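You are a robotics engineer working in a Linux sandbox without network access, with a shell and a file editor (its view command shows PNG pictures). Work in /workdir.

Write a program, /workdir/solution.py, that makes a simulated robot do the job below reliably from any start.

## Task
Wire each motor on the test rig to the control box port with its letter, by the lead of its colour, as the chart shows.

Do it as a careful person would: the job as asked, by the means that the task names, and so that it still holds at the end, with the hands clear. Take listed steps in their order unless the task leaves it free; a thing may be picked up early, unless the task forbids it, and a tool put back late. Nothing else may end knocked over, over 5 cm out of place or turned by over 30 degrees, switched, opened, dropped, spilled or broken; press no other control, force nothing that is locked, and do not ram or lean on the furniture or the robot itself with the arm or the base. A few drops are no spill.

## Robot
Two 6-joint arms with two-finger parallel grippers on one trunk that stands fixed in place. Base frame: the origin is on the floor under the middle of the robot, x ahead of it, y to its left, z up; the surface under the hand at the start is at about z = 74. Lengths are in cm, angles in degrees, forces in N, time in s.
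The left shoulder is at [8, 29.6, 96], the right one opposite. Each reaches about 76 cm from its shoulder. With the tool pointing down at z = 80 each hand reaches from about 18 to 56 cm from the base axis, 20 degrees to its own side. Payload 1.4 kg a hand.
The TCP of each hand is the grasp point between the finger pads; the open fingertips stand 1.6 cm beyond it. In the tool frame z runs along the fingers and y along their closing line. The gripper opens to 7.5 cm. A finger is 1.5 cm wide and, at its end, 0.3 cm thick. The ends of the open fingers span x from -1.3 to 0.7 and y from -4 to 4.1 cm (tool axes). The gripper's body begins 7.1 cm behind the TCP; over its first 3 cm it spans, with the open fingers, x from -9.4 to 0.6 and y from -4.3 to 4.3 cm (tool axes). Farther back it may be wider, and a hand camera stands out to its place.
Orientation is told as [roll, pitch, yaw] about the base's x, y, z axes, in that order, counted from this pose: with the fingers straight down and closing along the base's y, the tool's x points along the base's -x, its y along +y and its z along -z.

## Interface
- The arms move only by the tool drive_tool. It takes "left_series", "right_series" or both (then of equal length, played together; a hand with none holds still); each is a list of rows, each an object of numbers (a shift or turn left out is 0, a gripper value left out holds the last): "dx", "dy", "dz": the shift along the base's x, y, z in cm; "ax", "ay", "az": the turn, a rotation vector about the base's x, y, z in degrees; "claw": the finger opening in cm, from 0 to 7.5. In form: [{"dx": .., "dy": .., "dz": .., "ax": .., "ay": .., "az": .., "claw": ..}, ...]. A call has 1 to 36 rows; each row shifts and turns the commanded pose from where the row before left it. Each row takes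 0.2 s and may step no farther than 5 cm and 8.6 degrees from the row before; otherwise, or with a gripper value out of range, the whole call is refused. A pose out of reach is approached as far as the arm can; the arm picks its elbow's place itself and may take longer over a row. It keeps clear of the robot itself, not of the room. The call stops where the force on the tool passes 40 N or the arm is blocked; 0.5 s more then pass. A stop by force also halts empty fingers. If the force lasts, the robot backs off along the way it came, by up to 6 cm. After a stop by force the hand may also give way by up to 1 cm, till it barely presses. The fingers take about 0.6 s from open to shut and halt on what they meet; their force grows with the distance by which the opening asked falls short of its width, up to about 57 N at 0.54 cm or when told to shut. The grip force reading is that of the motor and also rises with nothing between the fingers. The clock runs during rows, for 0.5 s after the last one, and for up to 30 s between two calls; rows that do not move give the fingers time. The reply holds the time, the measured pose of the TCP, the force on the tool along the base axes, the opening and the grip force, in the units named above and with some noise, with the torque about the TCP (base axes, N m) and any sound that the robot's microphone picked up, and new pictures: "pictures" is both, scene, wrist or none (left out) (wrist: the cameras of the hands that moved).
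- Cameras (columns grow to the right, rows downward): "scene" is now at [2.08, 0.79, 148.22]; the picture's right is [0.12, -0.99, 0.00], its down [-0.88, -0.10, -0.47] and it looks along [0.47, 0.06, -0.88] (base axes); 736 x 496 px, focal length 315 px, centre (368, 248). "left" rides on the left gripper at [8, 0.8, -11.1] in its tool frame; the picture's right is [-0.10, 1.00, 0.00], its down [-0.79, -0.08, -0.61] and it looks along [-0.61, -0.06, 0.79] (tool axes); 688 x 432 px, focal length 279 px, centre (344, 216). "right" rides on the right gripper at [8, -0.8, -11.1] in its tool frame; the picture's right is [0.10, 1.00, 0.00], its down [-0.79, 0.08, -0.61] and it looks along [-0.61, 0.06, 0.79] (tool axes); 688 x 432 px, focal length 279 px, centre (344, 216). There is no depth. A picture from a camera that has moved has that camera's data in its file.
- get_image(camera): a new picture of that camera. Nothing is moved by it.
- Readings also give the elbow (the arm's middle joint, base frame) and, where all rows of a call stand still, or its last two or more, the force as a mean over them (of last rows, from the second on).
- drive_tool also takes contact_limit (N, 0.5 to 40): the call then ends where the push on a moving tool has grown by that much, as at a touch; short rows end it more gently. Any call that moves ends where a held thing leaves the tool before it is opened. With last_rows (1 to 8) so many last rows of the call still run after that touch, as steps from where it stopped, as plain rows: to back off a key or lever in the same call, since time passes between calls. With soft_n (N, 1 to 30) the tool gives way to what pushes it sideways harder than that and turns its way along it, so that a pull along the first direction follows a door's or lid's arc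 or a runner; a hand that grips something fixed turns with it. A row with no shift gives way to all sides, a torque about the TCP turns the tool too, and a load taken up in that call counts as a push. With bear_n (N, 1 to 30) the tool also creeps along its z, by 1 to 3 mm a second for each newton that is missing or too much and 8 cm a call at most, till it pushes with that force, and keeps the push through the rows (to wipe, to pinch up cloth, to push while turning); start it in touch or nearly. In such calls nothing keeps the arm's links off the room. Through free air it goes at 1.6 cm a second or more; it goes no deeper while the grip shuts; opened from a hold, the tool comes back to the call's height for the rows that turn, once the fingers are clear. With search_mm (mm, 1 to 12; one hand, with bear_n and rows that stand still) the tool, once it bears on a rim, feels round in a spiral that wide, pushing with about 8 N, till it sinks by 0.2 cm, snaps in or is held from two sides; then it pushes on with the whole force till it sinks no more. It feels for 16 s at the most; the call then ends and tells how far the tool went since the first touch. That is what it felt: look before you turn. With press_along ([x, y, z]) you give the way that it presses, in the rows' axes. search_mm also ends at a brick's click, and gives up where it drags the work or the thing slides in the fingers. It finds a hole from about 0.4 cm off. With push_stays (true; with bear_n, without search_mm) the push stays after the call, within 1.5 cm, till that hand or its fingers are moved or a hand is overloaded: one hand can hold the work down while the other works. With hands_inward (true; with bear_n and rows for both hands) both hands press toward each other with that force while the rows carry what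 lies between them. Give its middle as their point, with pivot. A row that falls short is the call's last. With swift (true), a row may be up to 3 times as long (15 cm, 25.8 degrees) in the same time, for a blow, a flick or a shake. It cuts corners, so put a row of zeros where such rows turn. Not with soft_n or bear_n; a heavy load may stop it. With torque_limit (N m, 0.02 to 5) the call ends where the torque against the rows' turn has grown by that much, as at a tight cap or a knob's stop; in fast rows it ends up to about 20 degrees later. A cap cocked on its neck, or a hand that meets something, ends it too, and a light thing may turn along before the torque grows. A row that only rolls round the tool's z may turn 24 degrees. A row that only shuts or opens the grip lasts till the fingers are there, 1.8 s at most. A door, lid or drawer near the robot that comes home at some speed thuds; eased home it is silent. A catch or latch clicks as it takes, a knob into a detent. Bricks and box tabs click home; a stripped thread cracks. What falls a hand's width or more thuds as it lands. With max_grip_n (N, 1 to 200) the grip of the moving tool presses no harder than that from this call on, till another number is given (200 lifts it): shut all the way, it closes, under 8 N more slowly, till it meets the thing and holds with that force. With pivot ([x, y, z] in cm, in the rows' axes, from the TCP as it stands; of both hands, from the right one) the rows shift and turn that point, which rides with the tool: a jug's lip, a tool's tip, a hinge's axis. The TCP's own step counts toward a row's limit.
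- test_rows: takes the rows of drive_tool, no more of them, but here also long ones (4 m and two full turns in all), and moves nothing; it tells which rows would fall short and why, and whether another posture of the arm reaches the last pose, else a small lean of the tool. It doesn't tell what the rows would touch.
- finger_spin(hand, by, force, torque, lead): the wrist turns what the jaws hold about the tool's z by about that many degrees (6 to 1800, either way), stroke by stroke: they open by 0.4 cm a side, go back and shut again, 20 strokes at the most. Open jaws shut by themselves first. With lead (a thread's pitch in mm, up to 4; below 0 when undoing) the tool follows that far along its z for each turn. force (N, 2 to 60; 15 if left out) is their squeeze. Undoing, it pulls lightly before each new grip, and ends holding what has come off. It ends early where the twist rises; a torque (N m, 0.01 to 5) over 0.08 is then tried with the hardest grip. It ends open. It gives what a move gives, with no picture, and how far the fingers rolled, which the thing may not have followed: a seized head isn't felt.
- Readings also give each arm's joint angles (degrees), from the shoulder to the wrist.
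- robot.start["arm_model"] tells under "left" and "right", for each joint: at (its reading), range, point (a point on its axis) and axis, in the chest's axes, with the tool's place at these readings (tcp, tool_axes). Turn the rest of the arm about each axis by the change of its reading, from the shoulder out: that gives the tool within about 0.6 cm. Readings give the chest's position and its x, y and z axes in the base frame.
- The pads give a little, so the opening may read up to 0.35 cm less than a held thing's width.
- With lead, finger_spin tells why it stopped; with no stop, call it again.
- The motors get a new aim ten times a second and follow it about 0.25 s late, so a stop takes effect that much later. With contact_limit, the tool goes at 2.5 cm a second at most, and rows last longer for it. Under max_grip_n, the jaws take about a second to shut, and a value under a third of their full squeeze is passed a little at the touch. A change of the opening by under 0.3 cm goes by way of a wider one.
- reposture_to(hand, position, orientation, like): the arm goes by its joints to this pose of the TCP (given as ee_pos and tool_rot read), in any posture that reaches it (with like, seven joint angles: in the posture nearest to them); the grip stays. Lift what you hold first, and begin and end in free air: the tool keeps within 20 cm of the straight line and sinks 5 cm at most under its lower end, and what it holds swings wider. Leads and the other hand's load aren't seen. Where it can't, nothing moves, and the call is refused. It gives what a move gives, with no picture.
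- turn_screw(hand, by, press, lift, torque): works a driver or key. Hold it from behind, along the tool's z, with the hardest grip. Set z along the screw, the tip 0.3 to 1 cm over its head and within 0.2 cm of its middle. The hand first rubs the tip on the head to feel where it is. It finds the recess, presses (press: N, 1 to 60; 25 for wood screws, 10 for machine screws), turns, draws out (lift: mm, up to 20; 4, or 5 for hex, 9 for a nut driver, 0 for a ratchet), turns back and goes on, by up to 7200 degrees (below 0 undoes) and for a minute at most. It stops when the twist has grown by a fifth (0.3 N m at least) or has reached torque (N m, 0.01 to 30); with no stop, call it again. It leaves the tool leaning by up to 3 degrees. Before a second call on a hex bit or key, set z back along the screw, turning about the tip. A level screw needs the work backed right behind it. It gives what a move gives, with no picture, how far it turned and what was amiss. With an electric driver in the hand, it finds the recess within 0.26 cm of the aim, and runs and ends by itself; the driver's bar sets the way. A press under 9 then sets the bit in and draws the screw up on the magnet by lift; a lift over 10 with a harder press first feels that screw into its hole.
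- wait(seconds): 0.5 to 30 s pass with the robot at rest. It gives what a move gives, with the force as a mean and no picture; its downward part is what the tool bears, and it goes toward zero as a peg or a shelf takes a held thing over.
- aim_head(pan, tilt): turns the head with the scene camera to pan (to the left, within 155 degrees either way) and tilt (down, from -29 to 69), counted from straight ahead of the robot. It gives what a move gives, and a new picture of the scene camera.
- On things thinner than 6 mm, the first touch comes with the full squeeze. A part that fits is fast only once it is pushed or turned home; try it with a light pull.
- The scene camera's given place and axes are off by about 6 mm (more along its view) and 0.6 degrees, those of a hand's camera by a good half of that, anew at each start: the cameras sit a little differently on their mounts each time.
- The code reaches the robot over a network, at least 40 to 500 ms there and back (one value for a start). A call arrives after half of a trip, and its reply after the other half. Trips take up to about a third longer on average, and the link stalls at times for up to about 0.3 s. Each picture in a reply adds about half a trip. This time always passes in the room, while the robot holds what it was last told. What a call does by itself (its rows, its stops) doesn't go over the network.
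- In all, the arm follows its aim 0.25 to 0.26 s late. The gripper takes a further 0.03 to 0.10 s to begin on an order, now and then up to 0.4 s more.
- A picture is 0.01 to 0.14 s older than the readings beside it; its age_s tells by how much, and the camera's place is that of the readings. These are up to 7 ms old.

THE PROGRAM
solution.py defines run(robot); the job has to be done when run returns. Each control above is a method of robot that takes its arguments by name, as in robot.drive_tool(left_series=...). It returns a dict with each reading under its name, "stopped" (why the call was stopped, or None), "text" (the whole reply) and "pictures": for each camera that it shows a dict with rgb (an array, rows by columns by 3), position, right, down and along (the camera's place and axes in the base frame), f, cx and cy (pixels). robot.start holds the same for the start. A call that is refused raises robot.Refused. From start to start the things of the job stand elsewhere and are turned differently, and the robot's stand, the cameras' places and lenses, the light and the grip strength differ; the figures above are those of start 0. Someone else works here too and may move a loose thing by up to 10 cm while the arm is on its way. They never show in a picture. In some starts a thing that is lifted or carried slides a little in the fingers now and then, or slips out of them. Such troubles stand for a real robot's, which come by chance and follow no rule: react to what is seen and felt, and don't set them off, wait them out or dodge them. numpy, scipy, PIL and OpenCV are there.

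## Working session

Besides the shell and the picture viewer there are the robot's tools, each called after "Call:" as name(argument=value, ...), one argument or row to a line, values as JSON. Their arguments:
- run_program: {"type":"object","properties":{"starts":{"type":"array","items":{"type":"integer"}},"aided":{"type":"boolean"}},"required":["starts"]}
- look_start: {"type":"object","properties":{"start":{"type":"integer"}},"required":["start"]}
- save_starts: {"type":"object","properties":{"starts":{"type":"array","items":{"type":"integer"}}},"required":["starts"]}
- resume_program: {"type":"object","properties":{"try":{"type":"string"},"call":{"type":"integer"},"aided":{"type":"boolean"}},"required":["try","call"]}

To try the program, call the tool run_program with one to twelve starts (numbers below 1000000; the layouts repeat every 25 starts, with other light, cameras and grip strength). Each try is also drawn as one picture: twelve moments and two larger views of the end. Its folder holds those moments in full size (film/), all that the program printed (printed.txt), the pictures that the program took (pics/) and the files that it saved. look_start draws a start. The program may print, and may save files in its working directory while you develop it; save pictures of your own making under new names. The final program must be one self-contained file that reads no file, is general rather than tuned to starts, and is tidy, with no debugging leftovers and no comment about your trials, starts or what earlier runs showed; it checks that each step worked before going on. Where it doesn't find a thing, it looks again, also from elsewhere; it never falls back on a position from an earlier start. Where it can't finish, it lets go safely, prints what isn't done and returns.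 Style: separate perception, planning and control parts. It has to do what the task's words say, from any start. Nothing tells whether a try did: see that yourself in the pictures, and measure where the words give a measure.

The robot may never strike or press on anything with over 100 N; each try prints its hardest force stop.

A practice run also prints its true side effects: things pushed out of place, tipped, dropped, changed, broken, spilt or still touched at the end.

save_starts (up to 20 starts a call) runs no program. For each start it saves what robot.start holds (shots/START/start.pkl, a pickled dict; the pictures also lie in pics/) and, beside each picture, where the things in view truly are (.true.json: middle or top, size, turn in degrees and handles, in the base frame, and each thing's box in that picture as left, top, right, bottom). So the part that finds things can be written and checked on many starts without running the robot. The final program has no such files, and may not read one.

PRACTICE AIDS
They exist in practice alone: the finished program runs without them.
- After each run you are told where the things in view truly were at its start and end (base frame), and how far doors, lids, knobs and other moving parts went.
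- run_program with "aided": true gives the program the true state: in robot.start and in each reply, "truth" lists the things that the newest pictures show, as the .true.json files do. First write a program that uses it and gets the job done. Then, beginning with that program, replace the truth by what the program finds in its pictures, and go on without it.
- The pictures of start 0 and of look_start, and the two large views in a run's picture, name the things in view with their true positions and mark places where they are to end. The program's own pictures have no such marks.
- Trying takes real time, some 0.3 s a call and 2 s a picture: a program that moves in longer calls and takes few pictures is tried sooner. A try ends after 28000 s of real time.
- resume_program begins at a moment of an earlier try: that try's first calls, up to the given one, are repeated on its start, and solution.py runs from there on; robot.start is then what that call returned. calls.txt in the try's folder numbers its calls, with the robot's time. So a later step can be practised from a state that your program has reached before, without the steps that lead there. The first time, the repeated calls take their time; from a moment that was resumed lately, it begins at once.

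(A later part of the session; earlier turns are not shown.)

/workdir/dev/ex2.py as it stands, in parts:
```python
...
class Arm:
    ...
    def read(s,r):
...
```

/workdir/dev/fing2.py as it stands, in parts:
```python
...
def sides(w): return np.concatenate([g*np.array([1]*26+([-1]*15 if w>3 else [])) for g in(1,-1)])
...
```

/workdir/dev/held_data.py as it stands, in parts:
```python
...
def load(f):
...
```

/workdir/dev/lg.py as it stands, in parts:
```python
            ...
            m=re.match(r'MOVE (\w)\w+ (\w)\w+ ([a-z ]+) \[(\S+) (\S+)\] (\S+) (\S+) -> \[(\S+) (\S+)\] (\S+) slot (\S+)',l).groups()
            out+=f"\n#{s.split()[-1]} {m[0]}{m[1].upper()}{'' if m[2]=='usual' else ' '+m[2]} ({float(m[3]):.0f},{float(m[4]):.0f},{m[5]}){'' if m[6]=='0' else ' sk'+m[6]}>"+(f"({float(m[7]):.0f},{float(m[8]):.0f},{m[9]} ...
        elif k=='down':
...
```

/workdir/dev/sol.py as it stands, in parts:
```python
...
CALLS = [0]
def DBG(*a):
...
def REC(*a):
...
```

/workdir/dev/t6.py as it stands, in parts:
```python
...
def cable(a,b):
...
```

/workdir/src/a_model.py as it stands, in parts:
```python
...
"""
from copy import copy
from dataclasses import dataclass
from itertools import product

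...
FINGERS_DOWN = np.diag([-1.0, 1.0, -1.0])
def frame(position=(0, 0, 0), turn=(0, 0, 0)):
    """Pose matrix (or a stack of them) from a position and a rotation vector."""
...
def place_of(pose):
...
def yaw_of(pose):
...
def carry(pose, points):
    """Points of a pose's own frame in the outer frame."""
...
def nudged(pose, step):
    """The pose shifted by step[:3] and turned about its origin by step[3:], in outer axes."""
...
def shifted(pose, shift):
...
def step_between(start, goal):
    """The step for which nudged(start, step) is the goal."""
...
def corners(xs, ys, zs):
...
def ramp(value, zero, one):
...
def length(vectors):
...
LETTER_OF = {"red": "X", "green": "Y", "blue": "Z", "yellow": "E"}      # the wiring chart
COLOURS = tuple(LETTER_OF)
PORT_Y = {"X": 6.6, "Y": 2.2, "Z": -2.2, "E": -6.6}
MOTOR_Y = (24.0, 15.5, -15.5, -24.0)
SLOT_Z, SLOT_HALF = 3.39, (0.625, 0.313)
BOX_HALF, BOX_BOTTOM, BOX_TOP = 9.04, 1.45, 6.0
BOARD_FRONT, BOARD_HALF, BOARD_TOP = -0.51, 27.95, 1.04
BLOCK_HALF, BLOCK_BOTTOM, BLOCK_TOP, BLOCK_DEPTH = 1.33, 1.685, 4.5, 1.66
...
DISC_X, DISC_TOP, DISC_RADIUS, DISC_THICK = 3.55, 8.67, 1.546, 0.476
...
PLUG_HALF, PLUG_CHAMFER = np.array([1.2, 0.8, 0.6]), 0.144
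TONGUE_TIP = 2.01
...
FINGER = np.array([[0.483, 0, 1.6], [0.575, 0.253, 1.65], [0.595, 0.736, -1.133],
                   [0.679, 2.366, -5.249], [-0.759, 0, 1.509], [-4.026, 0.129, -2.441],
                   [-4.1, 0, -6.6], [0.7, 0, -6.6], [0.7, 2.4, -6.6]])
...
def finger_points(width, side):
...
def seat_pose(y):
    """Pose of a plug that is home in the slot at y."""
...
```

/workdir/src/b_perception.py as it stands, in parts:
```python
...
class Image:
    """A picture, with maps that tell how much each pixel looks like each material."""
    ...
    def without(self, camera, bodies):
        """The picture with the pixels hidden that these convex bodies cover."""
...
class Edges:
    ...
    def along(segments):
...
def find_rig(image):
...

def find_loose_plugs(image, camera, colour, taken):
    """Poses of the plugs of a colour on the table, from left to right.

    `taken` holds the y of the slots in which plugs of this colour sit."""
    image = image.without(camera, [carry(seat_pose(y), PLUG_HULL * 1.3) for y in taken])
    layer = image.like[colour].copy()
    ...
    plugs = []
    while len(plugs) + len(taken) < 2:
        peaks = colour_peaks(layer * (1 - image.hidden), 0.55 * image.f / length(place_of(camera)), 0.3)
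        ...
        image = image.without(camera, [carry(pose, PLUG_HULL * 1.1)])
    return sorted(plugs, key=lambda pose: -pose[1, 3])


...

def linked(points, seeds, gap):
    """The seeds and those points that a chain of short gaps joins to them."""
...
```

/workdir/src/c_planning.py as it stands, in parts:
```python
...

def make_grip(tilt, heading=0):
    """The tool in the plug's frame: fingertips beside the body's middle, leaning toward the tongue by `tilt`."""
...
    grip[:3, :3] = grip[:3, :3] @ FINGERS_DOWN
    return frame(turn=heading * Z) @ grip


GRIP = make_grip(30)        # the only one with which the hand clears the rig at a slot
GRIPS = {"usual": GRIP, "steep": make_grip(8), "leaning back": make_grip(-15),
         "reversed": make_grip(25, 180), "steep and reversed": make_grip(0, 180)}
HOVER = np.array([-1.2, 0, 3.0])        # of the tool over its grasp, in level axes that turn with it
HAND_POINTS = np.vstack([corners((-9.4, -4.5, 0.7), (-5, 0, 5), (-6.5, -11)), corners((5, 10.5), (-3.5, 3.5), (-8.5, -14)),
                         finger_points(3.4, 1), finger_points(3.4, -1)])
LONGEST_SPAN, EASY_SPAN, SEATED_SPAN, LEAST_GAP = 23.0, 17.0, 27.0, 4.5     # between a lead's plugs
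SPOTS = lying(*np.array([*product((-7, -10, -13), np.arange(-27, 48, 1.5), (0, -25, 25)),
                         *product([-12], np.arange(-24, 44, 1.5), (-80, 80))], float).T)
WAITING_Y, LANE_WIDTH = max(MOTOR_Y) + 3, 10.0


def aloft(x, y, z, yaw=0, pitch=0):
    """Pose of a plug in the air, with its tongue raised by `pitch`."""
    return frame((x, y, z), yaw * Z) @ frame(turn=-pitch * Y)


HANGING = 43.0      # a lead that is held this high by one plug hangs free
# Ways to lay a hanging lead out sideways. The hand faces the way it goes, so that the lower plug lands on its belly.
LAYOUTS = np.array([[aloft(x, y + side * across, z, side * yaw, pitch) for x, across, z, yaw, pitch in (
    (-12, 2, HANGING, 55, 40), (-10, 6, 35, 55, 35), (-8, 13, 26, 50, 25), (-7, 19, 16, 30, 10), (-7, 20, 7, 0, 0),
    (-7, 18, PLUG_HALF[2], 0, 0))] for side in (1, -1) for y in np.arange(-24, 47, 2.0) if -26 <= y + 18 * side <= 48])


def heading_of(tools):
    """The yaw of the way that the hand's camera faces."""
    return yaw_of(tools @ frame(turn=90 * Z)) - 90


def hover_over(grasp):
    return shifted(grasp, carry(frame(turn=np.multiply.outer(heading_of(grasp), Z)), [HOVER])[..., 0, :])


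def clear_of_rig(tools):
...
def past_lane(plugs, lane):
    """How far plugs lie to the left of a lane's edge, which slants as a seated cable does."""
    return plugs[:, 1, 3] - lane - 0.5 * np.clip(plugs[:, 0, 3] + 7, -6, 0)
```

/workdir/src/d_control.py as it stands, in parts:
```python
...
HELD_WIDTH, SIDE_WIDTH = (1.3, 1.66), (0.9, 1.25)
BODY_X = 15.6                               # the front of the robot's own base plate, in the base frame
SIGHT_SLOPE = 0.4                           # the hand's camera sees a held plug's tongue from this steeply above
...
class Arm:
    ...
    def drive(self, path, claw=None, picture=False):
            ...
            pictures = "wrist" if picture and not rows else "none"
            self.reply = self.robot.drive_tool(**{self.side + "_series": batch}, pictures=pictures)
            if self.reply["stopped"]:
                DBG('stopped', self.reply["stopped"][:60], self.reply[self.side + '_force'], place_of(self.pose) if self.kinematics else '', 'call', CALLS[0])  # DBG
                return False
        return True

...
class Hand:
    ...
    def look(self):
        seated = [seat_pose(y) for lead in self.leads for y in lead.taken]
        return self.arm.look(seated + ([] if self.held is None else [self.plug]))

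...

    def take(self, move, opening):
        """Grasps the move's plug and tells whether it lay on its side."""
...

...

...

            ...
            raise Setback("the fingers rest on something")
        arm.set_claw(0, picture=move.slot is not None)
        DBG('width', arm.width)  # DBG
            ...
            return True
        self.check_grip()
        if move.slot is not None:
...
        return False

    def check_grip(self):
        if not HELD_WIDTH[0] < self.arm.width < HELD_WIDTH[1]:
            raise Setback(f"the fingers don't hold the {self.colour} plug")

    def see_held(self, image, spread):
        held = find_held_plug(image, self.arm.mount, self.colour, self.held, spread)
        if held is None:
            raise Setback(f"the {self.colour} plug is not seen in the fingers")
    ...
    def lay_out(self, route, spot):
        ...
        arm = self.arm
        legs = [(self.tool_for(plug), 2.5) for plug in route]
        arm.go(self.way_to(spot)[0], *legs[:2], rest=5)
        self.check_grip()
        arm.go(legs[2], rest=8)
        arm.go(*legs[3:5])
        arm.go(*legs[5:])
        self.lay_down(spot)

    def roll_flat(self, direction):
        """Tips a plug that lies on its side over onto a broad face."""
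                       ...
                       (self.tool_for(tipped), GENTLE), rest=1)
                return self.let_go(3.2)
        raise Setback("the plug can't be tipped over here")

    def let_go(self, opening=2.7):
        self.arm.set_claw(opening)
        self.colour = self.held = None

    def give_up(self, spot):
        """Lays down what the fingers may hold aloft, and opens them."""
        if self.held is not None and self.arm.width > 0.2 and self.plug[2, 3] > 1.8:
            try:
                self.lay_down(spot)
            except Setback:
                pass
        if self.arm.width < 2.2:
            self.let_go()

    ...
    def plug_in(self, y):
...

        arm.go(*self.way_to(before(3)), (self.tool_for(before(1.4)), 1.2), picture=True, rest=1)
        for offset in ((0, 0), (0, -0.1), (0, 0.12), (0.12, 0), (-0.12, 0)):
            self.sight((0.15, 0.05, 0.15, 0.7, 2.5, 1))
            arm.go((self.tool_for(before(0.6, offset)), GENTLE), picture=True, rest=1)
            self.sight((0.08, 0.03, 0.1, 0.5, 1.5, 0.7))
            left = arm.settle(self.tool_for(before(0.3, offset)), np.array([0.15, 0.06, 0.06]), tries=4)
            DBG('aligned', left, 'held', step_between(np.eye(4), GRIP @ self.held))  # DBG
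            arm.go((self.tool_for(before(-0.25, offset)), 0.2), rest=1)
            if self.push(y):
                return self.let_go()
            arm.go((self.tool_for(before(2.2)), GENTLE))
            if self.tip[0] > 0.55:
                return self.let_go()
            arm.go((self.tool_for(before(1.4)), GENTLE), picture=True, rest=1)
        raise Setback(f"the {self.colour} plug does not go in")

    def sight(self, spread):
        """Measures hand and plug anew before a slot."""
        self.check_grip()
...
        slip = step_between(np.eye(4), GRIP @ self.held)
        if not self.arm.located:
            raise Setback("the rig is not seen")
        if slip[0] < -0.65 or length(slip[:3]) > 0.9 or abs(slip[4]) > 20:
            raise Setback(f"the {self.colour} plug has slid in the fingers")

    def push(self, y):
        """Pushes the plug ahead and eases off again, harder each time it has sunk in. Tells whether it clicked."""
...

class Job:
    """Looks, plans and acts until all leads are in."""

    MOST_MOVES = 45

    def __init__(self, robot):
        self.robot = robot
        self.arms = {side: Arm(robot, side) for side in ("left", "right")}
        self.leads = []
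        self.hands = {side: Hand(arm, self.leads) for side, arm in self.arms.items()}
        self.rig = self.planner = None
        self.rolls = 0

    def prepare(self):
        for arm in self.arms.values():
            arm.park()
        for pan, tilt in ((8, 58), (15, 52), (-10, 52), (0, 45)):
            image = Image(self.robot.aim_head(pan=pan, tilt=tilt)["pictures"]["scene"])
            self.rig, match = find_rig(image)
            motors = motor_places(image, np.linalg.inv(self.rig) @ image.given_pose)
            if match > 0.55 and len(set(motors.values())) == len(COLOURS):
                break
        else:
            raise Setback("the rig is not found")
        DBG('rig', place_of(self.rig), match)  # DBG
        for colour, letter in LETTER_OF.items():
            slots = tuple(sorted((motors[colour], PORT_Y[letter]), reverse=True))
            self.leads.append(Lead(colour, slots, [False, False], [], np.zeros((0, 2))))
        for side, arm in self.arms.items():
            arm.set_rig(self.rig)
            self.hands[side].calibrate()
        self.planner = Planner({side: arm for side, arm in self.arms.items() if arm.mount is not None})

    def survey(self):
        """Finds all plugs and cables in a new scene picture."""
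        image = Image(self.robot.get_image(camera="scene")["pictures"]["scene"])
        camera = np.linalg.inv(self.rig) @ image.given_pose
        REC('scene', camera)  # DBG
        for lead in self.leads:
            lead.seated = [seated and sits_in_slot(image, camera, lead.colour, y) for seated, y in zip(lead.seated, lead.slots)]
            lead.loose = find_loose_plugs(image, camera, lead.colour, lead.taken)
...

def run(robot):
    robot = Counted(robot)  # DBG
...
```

View /workdir/v/a.png

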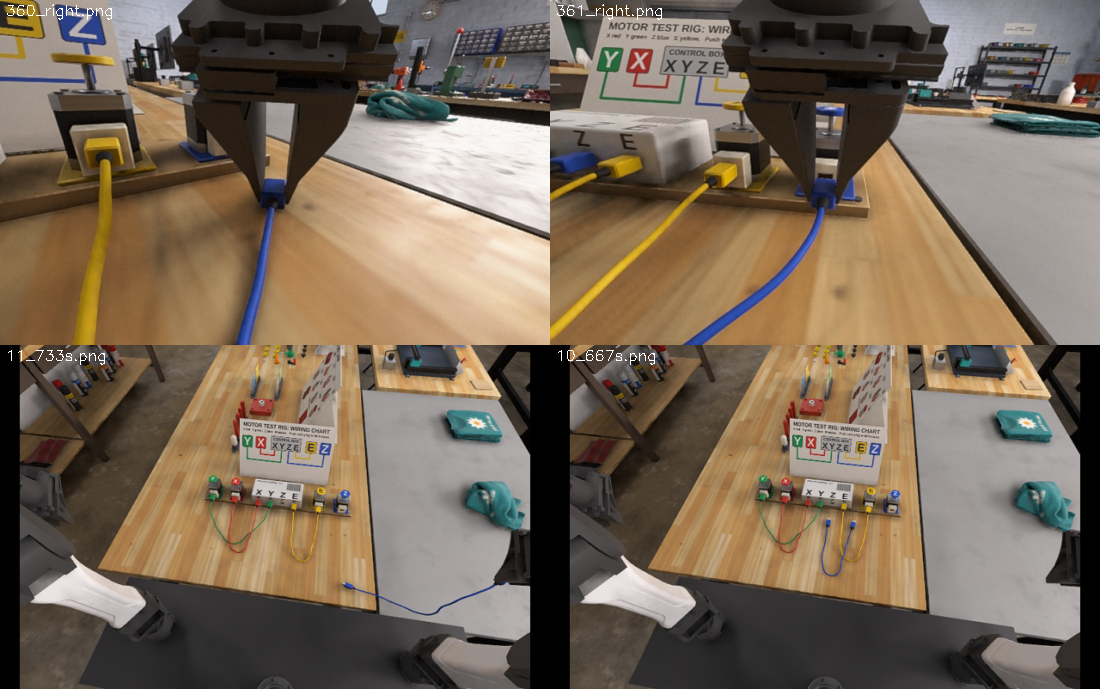

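```bash
cd /workdir; python3 - <<'E'
s=open('src/b_perception.py').read()
s=s.replace('''def linked(points''','''def bend_of(plug, cable):
    """By how many degrees a cable turns counterclockwise on its way from a plug: about 180 from a left plug."""
    tree, turns = KDTree(cable), np.arange(-50, 51, 5)
    place, heading = carry(plug, [-2.4 * X])[0, :2], yaw_of(plug) + 180
    for _ in range(26):
        angles = np.radians(heading + turns)
        ways = np.c_[np.cos(angles), np.sin(angles)]
        gaps = tree.query(place + np.multiply.outer((0.7, 1.4, 2.1), ways), k=4)[0].mean((0, 2)) + 0.002 * abs(turns)
        if gaps.min() > 1.1:
            break
        place, heading = place + ways[gaps.argmin()], heading + turns[gaps.argmin()]
    return heading - yaw_of(plug) - 180


def linked(points''')
open('src/b_perception.py','w').write(s)

s=open('src/c_planning.py').read()
head=s[:s.index('def make_grip')]
body='''def make_grip(tilt, heading=0):
    """The tool in the plug's frame: fingertips beside the body, leaning toward the tongue by `tilt`."""
    grip = frame((0.1 - 2.25 * np.sin(np.radians(tilt + 2)), 0, 1.2), -tilt * Y)
    grip[:3, :3] = grip[:3, :3] @ FINGERS_DOWN
    return frame(turn=heading * Z) @ grip


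def aloft(x, y, z, yaw=0, pitch=0):
    """Pose of a plug in the air, with its tongue raised by `pitch`."""
    return frame((x, y, z), yaw * Z) @ frame(turn=-pitch * Y)


GRIP = make_grip(30)        # the only one with which the hand clears the rig at a slot
GRIPS = {"usual": GRIP, "steep": make_grip(8), "leaning back": make_grip(-15),
         "reversed": make_grip(25, 180), "steep and reversed": make_grip(0, 180)}
HOVER = np.array([-1.2, 0, 3.0])        # of the tool over its grasp, in level axes that turn with it
HAND_POINTS = np.vstack([corners((-9.4, -4.5, 0.7), (-5, 0, 5), (-6.5, -11)), corners((5, 10.5), (-3.5, 3.5), (-8.5, -14)),
                         finger_points(3.4, 1), finger_points(3.4, -1)])
LONGEST_SPAN, EASY_SPAN, SEATED_SPAN, LEAST_GAP = 23.0, 17.0, 27.0, 4.5     # between a lead's plugs
WAITING_Y, LANE_WIDTH = max(MOTOR_Y) + 3, 10.0
HANGING = 44.0              # a lead that is held this high by one plug hangs free

# Where a plug may be laid. The crosswise spots are for turning one round that points backward.
SPOTS = lying(*np.array([*product((-7, -10, -13), np.arange(-25.5, 48, 1.5), (0, -25, 25)),
                         *product([-12], np.arange(-24, 44, 1.5), (-80, 80))], float).T)

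# Routes on which a hanging lead comes down in its natural U: the lower plug lands, then the hand backs off sideways.
LAYOUTS = np.array([[aloft(x, y + side * across, z, -side * yaw, pitch) for x, across, z, yaw, pitch in (
    (-8, 1, HANGING, 10, 40), (-8.5, 5, 35, 10, 35), (-9.5, 11, 26, 10, 25), (-9.5, 15, 16, 6, 10), (-8, 15, 7, 0, 0),
    (-7, 13, PLUG_HALF[2], 0, 0))] for side in (1, -1) for y in np.arange(-26, 47, 2.0) if -26 <= y + 13 * side <= 47])


def heading_of(tools):
    """The yaw of the way that the hand's camera faces."""
    return yaw_of(tools @ frame(turn=90 * Z)) - 90


def hover_over(grasp):
    return shifted(grasp, carry(frame(turn=np.multiply.outer(heading_of(grasp), Z)), [HOVER])[..., 0, :])


def clear_of_rig(tools):
    points = carry(tools, HAND_POINTS)
    x, y, z = np.moveaxis(points, -1, 0)
    height = np.select([x > 9, x > 1.3, x > -0.2, x > -0.8], [22, DISC_TOP + 0.6, BOX_TOP + 0.3, BOARD_TOP + 0.2], -1)
    return ~((abs(y) < BOARD_HALF + 1) & (z < height)).any(-1)


def gap_at_slot(held, y):
    """How far the fingers will stay off the top edge of the socket at y when the plug that they hold is home."""
    x, _, z = carry(seat_pose(y) @ np.linalg.inv(held), FINGER[4:6]).T
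    return -np.interp(BOX_TOP if abs(y) < BOX_HALF else BLOCK_TOP, z, x)


def in_a_slot(plug):
    return abs(plug[2, 3] - SLOT_Z) < 0.6 and plug[0, 3] > -TONGUE_TIP - 0.3 and abs(plug[1, 3]) < BOARD_HALF


def past_lane(plugs, lane):
    """How far plugs lie to the left of a lane's edge, which slants as a seated cable does."""
    return plugs[:, 1, 3] - lane - 0.5 * np.clip(plugs[:, 0, 3] + 7, -6, 0)


@dataclass
class Lead:
    colour: str
    slots: tuple                # the y of its left and right slot
    seated: list                # whether a plug is home in each
    loose: tuple = ()           # poses of its other plugs, from left to right
    cable: np.ndarray = None    # places that it covers

    @property
    def done(self):
        return all(self.seated)

    @property
    def homed(self):
        return [seat_pose(y) for y, seated in zip(self.slots, self.seated) if seated]

    @property
    def plugs(self):
        return sorted([*self.loose, *self.homed], key=lambda plug: -plug[1, 3])

    @property
    def found(self):
        return len(self.plugs) == 2

    @property
    def y(self):
        return np.mean([plug[1, 3] for plug in self.loose] or self.slots)

    @property
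    def looped(self):
        """Whether the cable crosses itself, so that the plugs have changed sides."""
        return self.found and bend_of(self.plugs[0], self.cable) < -120 and bend_of(self.plugs[1], self.cable) > 120

    def side_of(self, plug):
        """1 for the plug at the left end of the lead's U, -1 for the other."""
        bend = bend_of(plug, self.cable)
        return np.sign(bend if abs(bend) > 80 else -carry(np.linalg.inv(plug), [(*self.cable.mean(0), 0)])[0, 1])

    def reaches_into(self, other):
        if len(other.cable) < 3:
            return False
        loop = cv2.convexHull(other.cable.astype(np.float32))
        return sum(cv2.pointPolygonTest(loop, tuple(place), True) > 1.5 for place in self.cable) >= 5


@dataclass
class Move:
    colour: str
    side: str           # the arm
    plug: np.ndarray    # where the plug is
    grip: np.ndarray    # the tool in the plug's frame, once it is held
    skew: float         # by how far the fingers turn the plug as they shut
    spot: np.ndarray    # where the plug is to be laid; with a slot, only if it doesn't go in
    slot: object = None     # 0 or 1 where the plug is to go into the lead's left or right slot
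    route: tuple = ()   # poses of the plug on its way, where the whole lead is to be lifted
    failed: bool = False


class Planner:
    """Chooses the next move of a plug.

    A lead that lies under another would hook it on its way, and a cable that is drawn past loose plugs
    sweeps them along. So the leads for the right half of the rig first go and wait beyond its left end.
    Then each lead in turn is walked to its slots, over nothing but leads that are already in.
    A lead that is caught, looped or out of reach is lifted clear by one plug and laid out afresh."""

    def __init__(self, arms, leads):
        self.arms, self.leads = arms, leads
        self.ways = list(product(arms, GRIPS))
        self.reach_costs = {}
        self.moves = []
        self.beneath = set()        # pairs of colours of which the first may lie under the second
        self.cables = {}            # as they lay before the last move
        self.way_is_clear = False

    # ------------------------------------------------------------------------ costs

    def reach_cost(self, way, plugs, margin):
        """What it costs to have a plug in these poses with an arm and a grip; infinite where it can't be."""
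        side, grip = way
        tools = plugs @ GRIPS[grip]
        cost = np.full(plugs.shape[:-2], np.inf)
        worth = clear_of_rig(tools) & (np.cos(np.radians(heading_of(tools))) > -0.65) \\
            & (self.arms[side].gap_to_body(hover_over(tools)) > 0.5 + margin / 20)
        if worth.any():
            room = self.arms[side].room_at(tools[worth])
            cost[worth] = np.where(room > margin, 0.3 * ramp(room, margin + 15, margin), np.inf)
        return cost

    def kept_cost(self, way, plugs, margin):
        """The reach cost for a constant set of poses."""
        key = way, id(plugs)
        if key not in self.reach_costs:
            self.reach_costs[key] = self.reach_cost(way, plugs, margin)
        return self.reach_costs[key]

    def pick_cost(self, way, lead, plug):
        """The cost of taking a plug where it is, and the best skew of the grip."""
        skews = np.array([0] if in_a_slot(plug) else [0, -12, 12, -25, 25])
        cost = self.reach_cost(way, nudged(plug, np.outer(skews, np.r_[0, 0, 0, Z])), margin=3) + (skews / 30) ** 2
        for move in self.moves:
            if move.colour == lead.colour and length(place_of(move.plug) - place_of(plug)) < 2.5:
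                same = move.side == way[0] and move.grip is GRIPS[way[1]]
                cost = cost + (1 if move.failed else 0.3) * (0.3 + same * (0.3 + 0.3 * (skews == move.skew)))
        foreign = np.vstack([other.cable for other in self.leads if other is not lead])
        x, y, _ = carry(np.linalg.inv(plug), np.c_[foreign, 0 * foreign[:, 0]]).T
        covered = ramp(((abs(x + 0.5) < 1.7) & (abs(y) < 1.4)).sum(), 1, 6)
        return cost.min() + 0.4 * (way[1] != "usual") + 2 * covered, skews[cost.argmin()]

    def clutter(self, lead):
        """For each spot, the cost of what lies near it or between it and the lead."""
        cost = 0.15 * (yaw_of(SPOTS) / 25) ** 2 + 0.01 * abs(SPOTS[:, 0, 3] + 9)
        footprint = carry(SPOTS, np.outer((-2.2, -0.8, 0.6, 1.8), X))[..., None, :2]
        for other in self.leads:
            if other is lead:
                continue
            if len(other.cable):
                cost = cost + 1.5 * ramp(length(footprint - other.cable[::3]).min((1, 2)), 2.6, 0.8)
            for plug in other.loose:
                gap = length(footprint - carry(plug, np.outer((-1.2, 0.2, 1.6), X))[:, :2]).min((1, 2))
                beyond = (SPOTS[:, 1, 3] - plug[1, 3]) * np.sign(other.y - lead.y)
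                cost = cost + np.where(gap < 2.6, np.inf, 0.6 * ramp(gap, 4.5, 2.6)) + 0.6 * ramp(beyond, -4, 0)
        return cost

    @staticmethod
    def strains(nodes):
        """For each end, the cost of its arriving at each of its nodes with the other end at each of that one's."""
        apart = place_of(nodes[0])[:, None, :2] - place_of(nodes[1])[None, :, :2]
        span, longest = length(apart), np.full(apart.shape[:2], LONGEST_SPAN)
        longest[-1, :] = longest[:, -1] = LONGEST_SPAN + 1
        cramp = 6 * (apart[..., 1] < LEAST_GAP - 1) + 0.4 * ramp(apart[..., 1], LEAST_GAP + 1.5, LEAST_GAP - 1) \\
            + np.where(span < LEAST_GAP, np.inf, 0)
        beside_loose = cramp + np.where(span > longest, 4 + 0.5 * (span - longest), 0.4 * ramp(span, EASY_SPAN, LONGEST_SPAN))
        beside_seated = cramp + np.where(span > SEATED_SPAN, np.inf, ramp(span, EASY_SPAN, SEATED_SPAN))
        left, right = beside_loose.copy(), beside_loose.T.copy()
        left[:, -1], right[:, -1] = beside_seated[:, -1], beside_seated[-1, :]
        return left, right

    # ------------------------------------------------------------------------ kinds of move

    def walk(self, lead, lane):
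        """The first of the cheapest series of moves that seats a lead, or takes it to the left of a lane's edge.

        Each end goes from where it lies (node 0) over spots, and at last to its slot (the last node)."""
        if not lead.found:
            return None
        ends = [None if seated else lead.loose[0] for seated in lead.seated] if any(lead.seated) else lead.loose
        clutter = self.clutter(lead)
        nodes, take, put, skews = [], [{}, {}], [{}, {}], {}
        for end, (plug, y) in enumerate(zip(ends, lead.slots)):
            seat = seat_pose(y)[None]
            nodes.append(seat if plug is None else np.concatenate([plug[None], SPOTS, seat]))
            for way in self.ways if plug is not None else ():
                first, skews[end, way] = self.pick_cost(way, lead, plug)
                usual = way[1] == "usual"
                if usual or np.isfinite(first):
                    spots = self.kept_cost(way, SPOTS, margin=15)
                    home = self.arms[way[0]].seating_cost(y) if usual and lane is None else np.inf
                    take[end][way] = np.r_[first, spots + (0 if usual else np.inf), np.inf]
                    put[end][way] = 1 + np.r_[np.inf, spots + clutter, home]

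        arrival = self.strains(nodes)
        to_go = np.full(arrival[0].shape, np.inf)
        if lane is None:
            to_go[-1, -1] = 0
        else:
            past = [past_lane(poses, lane) for poses in nodes]
            to_go = np.add.outer(*(np.where(room >= 0, 0.02 * room, np.inf) for room in past))
        best = (np.inf,)
        for _ in range(6):
            for end, table in enumerate((to_go, to_go.T)):
                for way in take[end]:
                    onward = table + arrival[end] + put[end][way][:, None]
                    np.minimum(table, take[end][way][:, None] + onward.min(0), out=table)
                    if take[end][way][0] + onward[:, 0].min() < best[0]:
                        best = (take[end][way][0] + onward[:, 0].min(), end, way, onward[:, 0].argmin())
        DBG('plan', lead.colour, lane, round(best[0], 2))  # DBG
        if np.isinf(best[0]):
            return None
        _, end, way, node = best
        slot = end if node == len(nodes[end]) - 1 else None
        if slot is not None:
            away = length(place_of(nodes[end]) - place_of(nodes[end][-1]))
            node = (put[end][way] + arrival[end][:, 0] + 0.1 * away)[:-1].argmin()
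        return Move(lead.colour, way[0], ends[end], GRIPS[way[1]], skews[end, way], nodes[end][node], slot)

    def lifts(self, lead, aim):
        """Costs and moves that lift a whole lead clear by one plug and lay it out afresh, near y = aim."""
        first, last = LAYOUTS[:, [0, -1], 1, 3].T
        crowd = 0.03 * abs((first + last) / 2 - aim)
        for other in self.leads:
            if other is not lead and len(other.cable):
                inside = ramp(abs(other.cable[:, 1] - (0.45 * first + 0.55 * last)[:, None]), 12, 8).mean(1)
                crowd = crowd + (0.3 if other.done else 5) * inside
        for plug in lead.homed or lead.loose:
            aside = np.array([0, 5, -5, 10, -10, 16, -16])
            rises = np.array([[aloft(-13, y - shift / 2, 22, 0, 20), aloft(-13, y, HANGING, 0, 45)]
                              for shift, y in zip(aside, lead.cable[:, 1].mean() + aside)])
            for way in product(self.arms, ("usual", "steep")):
                pick, skew = self.pick_cost(way, lead, plug)
                if np.isfinite(pick):
                    rise = self.reach_cost(way, rises, margin=5).sum(1) + 0.02 * abs(aside)
                    layout = self.kept_cost(way, LAYOUTS, margin=5).mean(1) + crowd + 3 * ((last - first) * lead.side_of(plug) < 0)
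                    *route, spot = *rises[rise.argmin()], *LAYOUTS[layout.argmin()]
                    yield pick + rise.min() + layout.min(), Move(lead.colour, way[0], plug, GRIPS[way[1]], skew, spot, route=route)

    def shifts(self, lead):
        """Costs and moves that merely put a plug where it is easier to take."""
        for way, plug in product(self.ways, lead.loose):
            pick, skew = self.pick_cost(way, lead, plug)
            if np.isfinite(pick):
                away = length(place_of(SPOTS) - place_of(plug))
                put = self.kept_cost(way, SPOTS, margin=15) + self.clutter(lead) + 0.1 * abs(away - 8)
                yield pick + put.min(), Move(lead.colour, way[0], plug, GRIPS[way[1]], skew, SPOTS[put.argmin()])

    @staticmethod
    def cheapest(options):
        cost, move = min(options, key=lambda option: option[0], default=(np.inf, None))
        DBG('plan cheapest', round(cost, 2))  # DBG
        return move if np.isfinite(cost) else None

    # ------------------------------------------------------------------------ what comes next

    def note_layers(self):
        """Keeps track of which lead may lie under which. One that was carried onto another lies on top."""
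        last = self.moves[-1] if self.moves else None
        for lead, other in combinations(self.leads, 2):
            pairs = {(lead.colour, other.colour), (other.colour, lead.colour)}
            if not (lead.reaches_into(other) or other.reaches_into(lead)):
                self.beneath -= pairs
                continue
            is_new = not pairs & self.beneath
            if is_new:
                self.beneath |= pairs
            for top, under in ((lead, other), (other, lead)):
                if last and last.colour == top.colour and (is_new or last.route and not last.failed) and self.has_stayed(under):
                    self.beneath = (self.beneath | pairs) - {(top.colour, under.colour)}
        self.cables = {lead.colour: lead.cable for lead in self.leads}
        DBG('plan layers', sorted(a[0] + '<' + b[0] for a, b in self.beneath))  # DBG

    def has_stayed(self, lead):
        before = self.cables[lead.colour]
        return len(before) > 0 and np.median(KDTree(before).query(lead.cable)[0]) < 4

    def agenda(self):
        """The leads that are still to be moved, the most urgent first, each with its lane if it has to wait."""
        left = sorted((lead for lead in self.leads if not lead.done and sum(lead.slots) > 0), key=lambda lead: -lead.y)
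        right = sorted((lead for lead in self.leads if not lead.done and sum(lead.slots) < 0), key=lambda lead: lead.y)
        lanes = [(lead, WAITING_Y + LANE_WIDTH * i) for i, lead in enumerate(right)]
        in_the_way = [(lead, lane) for lead, lane in reversed(lanes) if not any(lead.seated)
                      and not (lead.found and (past_lane(np.array(lead.loose), lane) > -1.5).all())]
        self.way_is_clear |= not in_the_way or any(any(lead.seated) for lead in self.leads)
        started_first = sorted(left + right, key=lambda lead: not any(lead.seated))
        return ([] if self.way_is_clear else in_the_way) + [(lead, None) for lead in started_first]

    def move_for(self, lead, lane):
        failed = [move.failed for move in self.moves if move.colour == lead.colour]
        stuck = failed[::-1][:3 + sum(lead.seated)] == [True] * (3 + sum(lead.seated))
        above = [] if any(lead.seated) else [other for other in self.leads if (lead.colour, other.colour) in self.beneath]
        step = self.walk(lead, lane)
        if step and not (stuck or above or lead.looped and not any(lead.seated)):
            return step
        aim = np.mean(lead.slots) if lane is None else lane + 2
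        options = list(self.lifts(lead, aim))
        for other in above:
            if not any(other.seated):
                options += [(cost + 0.8, move) for cost, move in self.lifts(other, lead.y - 18 * np.sign(aim - lead.y))]
        return self.cheapest(options) or step or self.cheapest(self.shifts(lead))

    def next_move(self):
        """The next move, or None where no lead that is still to be wired has one."""
        def setbacks(item):
            return sum(move.failed and move.colour == item[0].colour for move in self.moves) // 8

        self.note_layers()
        for lead, lane in sorted(self.agenda(), key=setbacks):
            move = self.move_for(lead, lane)
            if move is not None:
                self.moves.append(move)
                return move
        return None


'''
open('src/c_planning.py','w').write(head+body)
s=open('src/a_model.py').read()
s=s.replace('import product','import combinations, product')
open('src/a_model.py','w').write(s)

s=open('src/d_control.py').read()
def rep(a,b):
    global s
    assert s.count(a)==1,(s.count(a),a)
    s=s.replace(a,b)
rep('''        seated = [seat_pose(y) for lead in self.leads for y in lead.taken]
        return self.arm.look(seated + ([] if self.held is None else [self.plug]))''','''        homed = [plug for lead in self.leads for plug in lead.homed]
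        return self.arm.look(homed + ([] if self.held is None else [self.plug]))''')
a=s.index('    def take(self');b=s.index('        arm.set_claw(0, picture')
s=s[:a]+'''    def close_in(self, move, opening):
        """Brings the open hand over the move's plug, and gives the pose from which to grasp it."""
        arm, plug = self.arm, move.plug

        def grasp_of(plug):
            return (plug if in_a_slot(plug) else lying(plug[0, 3], plug[1, 3], yaw_of(plug) + move.skew)) @ move.grip

        hover = hover_over(grasp_of(plug))
        arm.go((shifted(hover, 5 * Z), FAST), (hover, CARRY), claw=opening, picture=True, rest=1)
        for _ in range(3):
            image = self.look()
            if in_a_slot(plug):
                break
            found = find_plug_near(image, arm.camera, move.colour, plug, within=3.0)
            if found is None:
                raise Setback(f"the {move.colour} plug is not where it was")
            change = step_between(grasp_of(plug), grasp_of(found[0]))
            plug, on_side = found
            DBG('plug', place_of(plug), round(yaw_of(plug)), on_side, change)  # DBG
            if not arm.can_reach(grasp_of(plug)):
                raise Setback(f"the {move.colour} plug can't be reached this way")
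            if length(change[:3]) < 1.5 and abs(change[5]) < 15:
                break
            arm.go((hover_over(grasp_of(plug)), CARRY), picture=True, rest=1)
        return grasp_of(plug)

    def take(self, move, opening):
        """Grasps the move's plug and tells whether it lay on its side."""
        arm, grasp = self.arm, self.close_in(move, opening)
        arm.go((shifted(grasp, 1.6 * Z), 1.2), (grasp, GENTLE), rest=1)
        left = arm.settle(grasp, np.array([0.2, 0.25, 0.2]), tries=2)
        DBG('down', left)  # DBG
        if left[2] < -0.7:
            raise Setback("the fingers rest on something")
'''+s[b:]
rep('''        self.check_grip()
        if move.slot is not None:
            self.see_held(self.look(), (0.25, 0.05, 0.07, 0.7, 1, 1))
        return False
''','''        self.check_grip()
        if move.slot is not None:
            self.see_held(self.look(), (0.25, 0.05, 0.07, 0.7, 1, 1))
        if in_a_slot(move.plug):
            self.draw_back()
        return False

    def draw_back(self):
        """Draws the plug straight back from a slot. Tells whether it came."""
        self.arm.follow([(shifted(self.arm.reading, -3 * X), GENTLE)], rest=1)
        return not in_a_slot(self.plug)
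''')
a=s.index('        legs = [(self.tool_for(plug), 2.5)');b=s.index('    def roll_flat')
s=s[:a]+'''        legs = [(self.tool_for(plug), 2.5) for plug in route]
        arm.go(self.way_to(spot)[0], *legs[:2], rest=5)
        arm.go(legs[2], rest=8)
        arm.go(*legs[3:])
        self.lay_down(spot)

'''+s[b:]
rep("return self.let_go(3.2)","return self.let_go()")
rep('''    def let_go(self, opening=2.7):
        self.arm.set_claw(opening)''','''    def let_go(self):
        self.arm.set_claw(RELEASE_WIDTH)''')
rep('''        if self.held is not None and self.arm.width > 0.2 and self.plug[2, 3] > 1.8:
            try:
                self.lay_down(spot)
            except Setback:
                pass
        if self.arm.width < 2.2:
            self.let_go()''','''        if self.held is not None and self.arm.width > 0.2 and self.plug[2, 3] > 1.8:
            with suppress(Setback):
                if not in_a_slot(self.plug) or self.draw_back():
                    self.lay_down(spot)
        self.let_go()''')
rep('''BODY_X =''','''RELEASE_WIDTH = 4.2                         # lets a plug swing round between the fingers without wedging
BODY_X =''')
a=s.index('        arm.go(*self.way_to(before(3))');b=s.index('    def push(self')
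s=s[:a]+'''        arm.go(*self.way_to(before(3)), (self.tool_for(before(1.4)), 1.2), picture=True, rest=1)
        for offset in ((0, 0), (0, -0.1), (0, 0.12), (0.12, 0), (-0.12, 0)):
            self.sight(y, (0.15, 0.05, 0.15, 0.7, 2.5, 1))
            arm.go((self.tool_for(before(0.6, offset)), GENTLE), picture=True, rest=1)
            self.sight(y, (0.08, 0.03, 0.1, 0.5, 1.5, 0.7))
            left = arm.settle(self.tool_for(before(0.3, offset)), np.array([0.15, 0.06, 0.06]), tries=4)
            DBG('aligned', left, 'held', step_between(np.eye(4), GRIP @ self.held))  # DBG
            arm.go((self.tool_for(before(-0.25, offset)), 0.2), rest=1)
            arm.settle(self.tool_for(before(-0.1, offset)), np.array([0.5, 0.13, 0.13]), tries=2)
            if self.push(y):
                return self.let_go()
            if not self.draw_back():
                raise Setback(f"the {self.colour} plug is stuck")
            arm.go((self.tool_for(before(1.4)), GENTLE), picture=True, rest=1)
        raise Setback(f"the {self.colour} plug does not go in")

    def sight(self, y, spread):
        """Measures hand and plug anew before the slot at y."""
        self.check_grip()
        self.see_held(self.look(), spread)
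        slip = step_between(np.eye(4), GRIP @ self.held)
        if not self.arm.located:
            raise Setback("the rig is not seen")
        if gap_at_slot(self.held, y) < 0.05 or length(slip[:3]) > 0.9 or abs(slip[4]) > 20:
            raise Setback(f"the {self.colour} plug has slid in the fingers")

'''+s[b:]
rep('''            self.reply = self.robot.drive_tool(**{self.side + "_series": batch}, pictures=pictures)
''','''            try:
                self.reply = self.robot.drive_tool(**{self.side + "_series": batch}, pictures=pictures)
            except self.robot.Refused as refusal:
                raise Setback(f"a move was refused ({refusal})") from refusal
''')
s=s[:s.index('class Job:')]+'''class Job:
    """Looks, plans and acts until all leads are in."""

    HEAD_AIMS = ((8, 58), (20, 52), (-12, 52), (0, 66))
    MOST_MOVES = 70

    def __init__(self, robot):
        self.robot = robot
        self.arms = {side: Arm(robot, side) for side in ("left", "right")}
        self.leads = []
        self.hands = {side: Hand(arm, self.leads) for side, arm in self.arms.items()}
        self.planner = None
        self.aim = self.rig = None      # of the head; the rig's pose as the scene camera tells it with that aim
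        self.rolls = 0

    def overlook(self, aim):
        """A scene picture with the head so aimed and the camera's pose, or None where the rig is not in it."""
        if aim == self.aim:
            image = Image(self.robot.get_image(camera="scene")["pictures"]["scene"])
        else:
            image = Image(self.robot.aim_head(pan=aim[0], tilt=aim[1])["pictures"]["scene"])
            self.rig, match = find_rig(image)
            DBG('rig', place_of(self.rig), match)  # DBG
            self.aim = aim if match > 0.55 else None
        return None if self.aim is None else (image, np.linalg.inv(self.rig) @ image.given_pose)

    def prepare(self):
        for arm in self.arms.values():
            arm.park()
        for view in filter(None, map(self.overlook, self.HEAD_AIMS)):
            motors = motor_places(*view)
            if len(set(motors.values())) == len(COLOURS):
                break
        else:
            raise Setback("the rig is not found")
        for colour, letter in LETTER_OF.items():
            self.leads.append(Lead(colour, tuple(sorted((motors[colour], PORT_Y[letter]), reverse=True)), [False, False]))
        for side, arm in self.arms.items():
            arm.set_rig(self.rig)
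            self.hands[side].calibrate()
        self.planner = Planner({side: arm for side, arm in self.arms.items() if arm.mount is not None}, self.leads)

    def survey(self):
        """Finds all plugs and cables in a new scene picture; where a plug is missed, with the head turned."""
        missed = list(self.leads)
        for image, camera in filter(None, map(self.overlook, self.HEAD_AIMS)):
            REC('scene', camera)  # DBG
            for lead in missed:
                filled = [sits_in_slot(image, camera, lead.colour, y) for y in lead.slots]
                in_slots = [seat_pose(y) for y in np.compress(filled, lead.slots)]
                not_home = [seat_pose(y) for y, there, home in zip(lead.slots, filled, lead.seated) if there and not home]
                lead.seated = [there and home for there, home in zip(filled, lead.seated)]
                lead.loose = sorted(not_home + find_loose_plugs(image, camera, lead.colour, in_slots), key=lambda plug: -plug[1, 3])
            cables = find_cables(image, camera, {lead.colour: lead.plugs for lead in self.leads})
            for lead in self.leads:
                lead.cable = cables[lead.colour]
            missed = [lead for lead in missed if not lead.found]
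            if not missed:
                break
        DBG('survey', *[f"{l.colour[0]}{''.join('01'[int(s)] for s in l.seated)}" + ''.join(f"({p[0, 3]:.0f},{p[1, 3]:.0f},{yaw_of(p):.0f})" for p in l.loose) for l in self.leads], 'call', CALLS[0])  # DBG

    def opening_for(self, plug):
        """How wide the fingers may open beside the other plugs."""
        others = [carry(np.linalg.inv(plug) @ other, corners((-1.2, 0, 1.2), (-0.8, 0.8), [0]))
                  for lead in self.leads for other in lead.plugs if not np.allclose(other, plug)]
        points = np.vstack(others + [9 * Y])
        return float(np.clip(2 * abs(points[abs(points[:, 0]) < 2.0, 1]).min() - 1.4, 2.4, 3.2))

    def carry_out(self, move):
        hand = self.hands[move.side]
        DBG('MOVE', move.colour, move.side, [k for k, v in GRIPS.items() if v is move.grip][0], place_of(move.plug)[:2], round(yaw_of(move.plug)), move.skew, '->', place_of(move.spot)[:2], round(yaw_of(move.spot)), 'slot', 'lift' if move.route else move.slot)  # DBG
        try:
            if hand.take(move, self.opening_for(move.plug)):
                self.rolls += 1
                move.failed = True
                hand.roll_flat((-1) ** self.rolls)
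            elif move.route:
                hand.lay_out(move.route, move.spot)
            elif move.slot is None:
                hand.lay_down(move.spot)
            else:
                lead = next(lead for lead in self.leads if lead.colour == move.colour)
                hand.plug_in(lead.slots[move.slot])
                lead.seated[move.slot] = True
        except Setback as setback:
            print(f"Trying anew: {setback}.")
            DBG('SETBACK', setback, 'call', CALLS[0])  # DBG
            move.failed = True
            hand.give_up(move.spot)
        if not hand.arm.park():
            raise Setback(f"the {move.side} arm is stuck")

    def work(self):
        self.prepare()
        for _ in range(self.MOST_MOVES):
            self.survey()
            if all(lead.done for lead in self.leads):
                return
            if sum(m.failed for m in self.planner.moves) > 11 or len(self.planner.moves) > 45: break  # DBG
            move = self.planner.next_move()
            if move is None:
                raise Setback("no plug is found within reach")
            self.carry_out(move)
        raise Setback("too many moves")


'''+s[s.index('def run(robot)'):]
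open('src/d_control.py','w').write(s)
s=open('src/a_model.py').read()
s=s.replace('from copy','from contextlib import suppress\nfrom copy')
open('src/a_model.py','w').write(s)
s=open('src/b_perception.py').read()
rep('''def find_loose_plugs(image, camera, colour, taken):
    """Poses of the plugs of a colour on the table, from left to right.

    `taken` holds the y of the slots in which plugs of this colour sit."""
    image = image.without(camera, [carry(seat_pose(y), PLUG_HULL * 1.3) for y in taken])''','''def find_loose_plugs(image, camera, colour, in_slots):
    """Poses of the plugs of a colour that lie on the table, given the poses of those that are in slots."""
    image = image.without(camera, [carry(plug, PLUG_HULL * 1.3) for plug in in_slots])''')
rep('len(plugs) + len(taken) < 2','len(plugs) + len(in_slots) < 2')
rep('    return sorted(plugs, key=lambda pose: -pose[1, 3])','    return plugs')
open('src/b_perception.py','w').write(s)
E
sed -i 's/else f"slot{m\[10\]}")/else f"slot{m[10]}" if m[10]!="lift" else f"LIFT({float(m[8]):.0f})")/' dev/lg.py
cat > dev/t15.py <<'E'
from held_data import *
import time
sol.REC=lambda *a:None
def offline(f,s):
    st=pickle.load(open('shots/%d/start.pkl'%(s%25),'rb'));pic=load(f)
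    class Rb:
        start=st
        def get_image(s,camera): return {'pictures':{'scene':pic}}
        def aim_head(s,**k): return {'pictures':{'scene':pic}}
    job=Job(Rb());job.HEAD_AIMS=job.HEAD_AIMS[:1];motors=motor_places(*job.overlook(job.HEAD_AIMS[0]))
    for colour,letter in LETTER_OF.items(): job.leads.append(Lead(colour,tuple(sorted((motors[colour],PORT_Y[letter]),reverse=True)),[True,True]))
    for a in job.arms.values(): a.set_rig(job.rig)
    job.planner=Planner(job.arms,job.leads);job.survey();return job
def show(m): return None if m is None else (m.colour,m.side,place_of(m.plug)[:2].round(),'lift' if m.route else m.slot,place_of(m.spot)[:2].round())
if __name__=='__main__':
  sol.DBG=lambda *a: print('  ',*a) if a[0] in('survey','plan layers') else None
  last=lambda d:sorted(glob.glob('runs/'+d+'/pics/*scene.png'))[-1]
  for f,s in [(last(d),int(d.split('start')[1])) for d in '013_start8 009_start16 013_start3 013_start9 009_start14 013_start10 015_start8 015_start16 015_start22 015_start0 014_start8'.split()]+[('runs/015_start8/pics/028_scene.png',8),('runs/015_start22/pics/010_scene.png',22)]:
    print(f);job=offline(f,s);t=time.time()
    print('  ',[(l.colour[0],[int(bend_of(p,l.cable)) for p in l.plugs]) for l in job.leads])
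    print('  ',show(job.planner.next_move()),round(time.time()-t,1))
E
sh dev/build.sh; python3 dev/t15.py
```

```text
runs/013_start8/pics/002_scene.png
   survey r00(-10,-14,2)(-10,-20,1) g00(-6,4,-21)(-8,-2,-23) b00(-9,24,37)(-5,19,38) y00(-11,11,-35)(-15,6,-40) call 0
   [('r', [180, -165]), ('g', [25, -105]), ('b', [175, -175]), ('y', [180, -165])]
   plan layers ['b<g', 'b<y', 'g<b', 'g<y', 'y<b', 'y<g']
   ('blue', 'left', array([-9., 24.]), 'lift', array([-7., 45.])) 1.1
runs/009_start16/pics/003_scene.png
   survey r00(-6,-14,-33)(-10,-19,-38) g00(-6,3,-1)(-6,-3,-3) b00(-7,25,2)(-8,22,11) y00(-7,15,-29)(-13,12,-97) call 0
   [('r', [175, -165]), ('g', [180, -165]), ('b', [170, -195]), ('y', [-235, 220])]
   plan layers ['b<y', 'y<b']
   ('blue', 'left', array([-7., 25.]), 'lift', array([-7., 47.])) 0.9
runs/013_start3/pics/002_scene.png
   survey r00(-15,-13,-1)(-16,-19,-5) g00(-6,-7,7)(-5,-13,5) b00(-6,30,5)(-5,24,5) y00(-9,6,-23)(-11,0,-18) call 0
   [('r', [25, -10]), ('g', [175, -165]), ('b', [174, -170]), ('y', [175, -175])]
   plan layers ['g<r', 'r<g']
   ('blue', 'left', array([-6., 30.]), None, array([-7., 40.])) 0.4
runs/013_start9/pics/002_scene.png
   survey r00(-6,-18,-0)(-6,-24,5) g00(-12,-6,-31)(-15,-11,-31) b00(-8,20,18)(-7,15,9) y00(-10,7,-17)(-11,1,-16) call 0
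   [('r', [185, -175]), ('g', [175, -170]), ('b', [175, -170]), ('y', [185, -170])]
   plan layers ['b<y', 'y<b']
   ('blue', 'left', array([-8., 20.]), 'lift', array([-7., 45.])) 1.0
runs/009_start14/pics/003_scene.png
   survey r00(-15,-19,23)(-13,-24,25) g00(-10,-5,1)(-10,-11,-1) b00(-9,27,28)(-6,21,29) y00(-11,9,-11)(-13,6,-7) call 0
   [('r', [175, -165]), ('g', [175, -175]), ('b', [180, -170]), ('y', [170, -200])]
   plan layers []
   ('blue', 'left', array([-9., 27.]), None, array([-7., 40.])) 0.4
runs/013_start10/pics/002_scene.png
   survey r00(-6,-23,5)(-5,-29,7) g00(-6,-8,-27)(-8,-13,-28) b00(-11,27,-1)(-11,21,2) y00(-7,10,-11)(-8,4,-9) call 0
   [('r', [175, -175]), ('g', [175, -170]), ('b', [15, -5]), ('y', [180, -170])]
   plan layers []
   ('blue', 'left', array([-11.,  27.]), None, array([-7., 42.])) 0.4
runs/015_start8/pics/047_scene.png
   survey r00(-10,-14,3)(-10,-20,0) g00(-12,28,-69) b00(-7,49,2)(-17,31,-50) y00(-8,40,33)(-18,22,-112) call 0
   [('r', [175, -170]), ('g', [0]), ('b', [120, -130]), ('y', [15, -280])]
   plan layers ['b<y', 'g<y', 'y<b', 'y<g']
   ('blue', 'left', array([-17.,  31.]), 'lift', array([-7.,  3.])) 0.9
runs/015_start16/pics/048_scene.png
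   survey r00(-6,-14,-32)(-10,-19,-35) g00(-6,3,0)(-6,-3,-0) b00(-15,38,118)(-8,19,-62) y00(-18,25,60)(-7,10,17) call 0
   [('r', [180, -170]), ('g', [175, -170]), ('b', [260, -89]), ('y', [135, -145])]
   plan layers []
   ('blue', 'left', array([-8., 19.]), None, array([-13.,  34.])) 0.6
runs/015_start22/pics/032_scene.png
   survey r00(-7,-23,-6)(-7,-29,-5) g00(-14,-6,18)(-12,-12,22) b00(-16,39,127)(-8,19,-63) y00(-6,16,-42)(-12,10,-53) call 0
   [('r', [175, -170]), ('g', [180, -165]), ('b', [270, -320]), ('y', [180, -160])]
   plan layers []
   ('blue', 'left', array([-8., 19.]), None, array([-13.,  34.])) 0.7
runs/015_start0/pics/044_scene.png
   survey r00(-10,-15,-12)(-11,-20,-9) g00(-7,-1,-9)(-8,-7,-11) b00(-7,48,34)(-18,28,-93) y00(-7,24,-1)(-17,9,-59) call 0
   [('r', [180, -170]), ('g', [175, -170]), ('b', [-300, 275]), ('y', [130, -130])]
   plan layers []
   ('blue', 'left', array([-7., 48.]), 'lift', array([-7., 33.])) 0.7
runs/014_start8/pics/340_scene.png
   survey r11 g11 b10(-16,-6,-58) y01(-2,-4,-50) call 0
   [('r', [185, -145]), ('g', [125, 15]), ('b', [145, -60]), ('y', [185, -170])]
   plan layers ['b<y', 'g<r', 'g<y', 'r<g', 'r<y', 'y<b', 'y<g', 'y<r']
   ('blue', 'right', array([-16.,  -6.]), 1, array([ -7., -20.])) 0.5
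runs/015_start8/pics/028_scene.png
   survey r00(-10,-14,3)(-10,-20,0) g00(-5,12,-60)(-10,5,-60) b00(-7,49,-1)(-16,32,-48) y00(-11,19,-51)(-13,18,-112) call 0
   [('r', [175, -165]), ('g', [10, -140]), ('b', [130, -130]), ('y', [-25, 35])]
   plan layers ['b<y', 'g<y', 'y<b', 'y<g']
   ('blue', 'left', array([-7., 49.]), 'lift', array([-7., 47.])) 0.9
runs/015_start22/pics/010_scene.png
   survey r00(-7,-23,-6)(-7,-29,-4) g00(-14,-6,19)(-12,-12,23) b00(-10,28,18)(-7,23,15) y00(-7,16,-18)(-12,10,-20) call 0
   [('r', [180, -175]), ('g', [190, -175]), ('b', [180, -170]), ('y', [150, -190])]
   plan layers ['b<y', 'y<b']
   ('blue', 'left', array([-10.,  28.]), 'lift', array([-7., 45.])) 1.0
```

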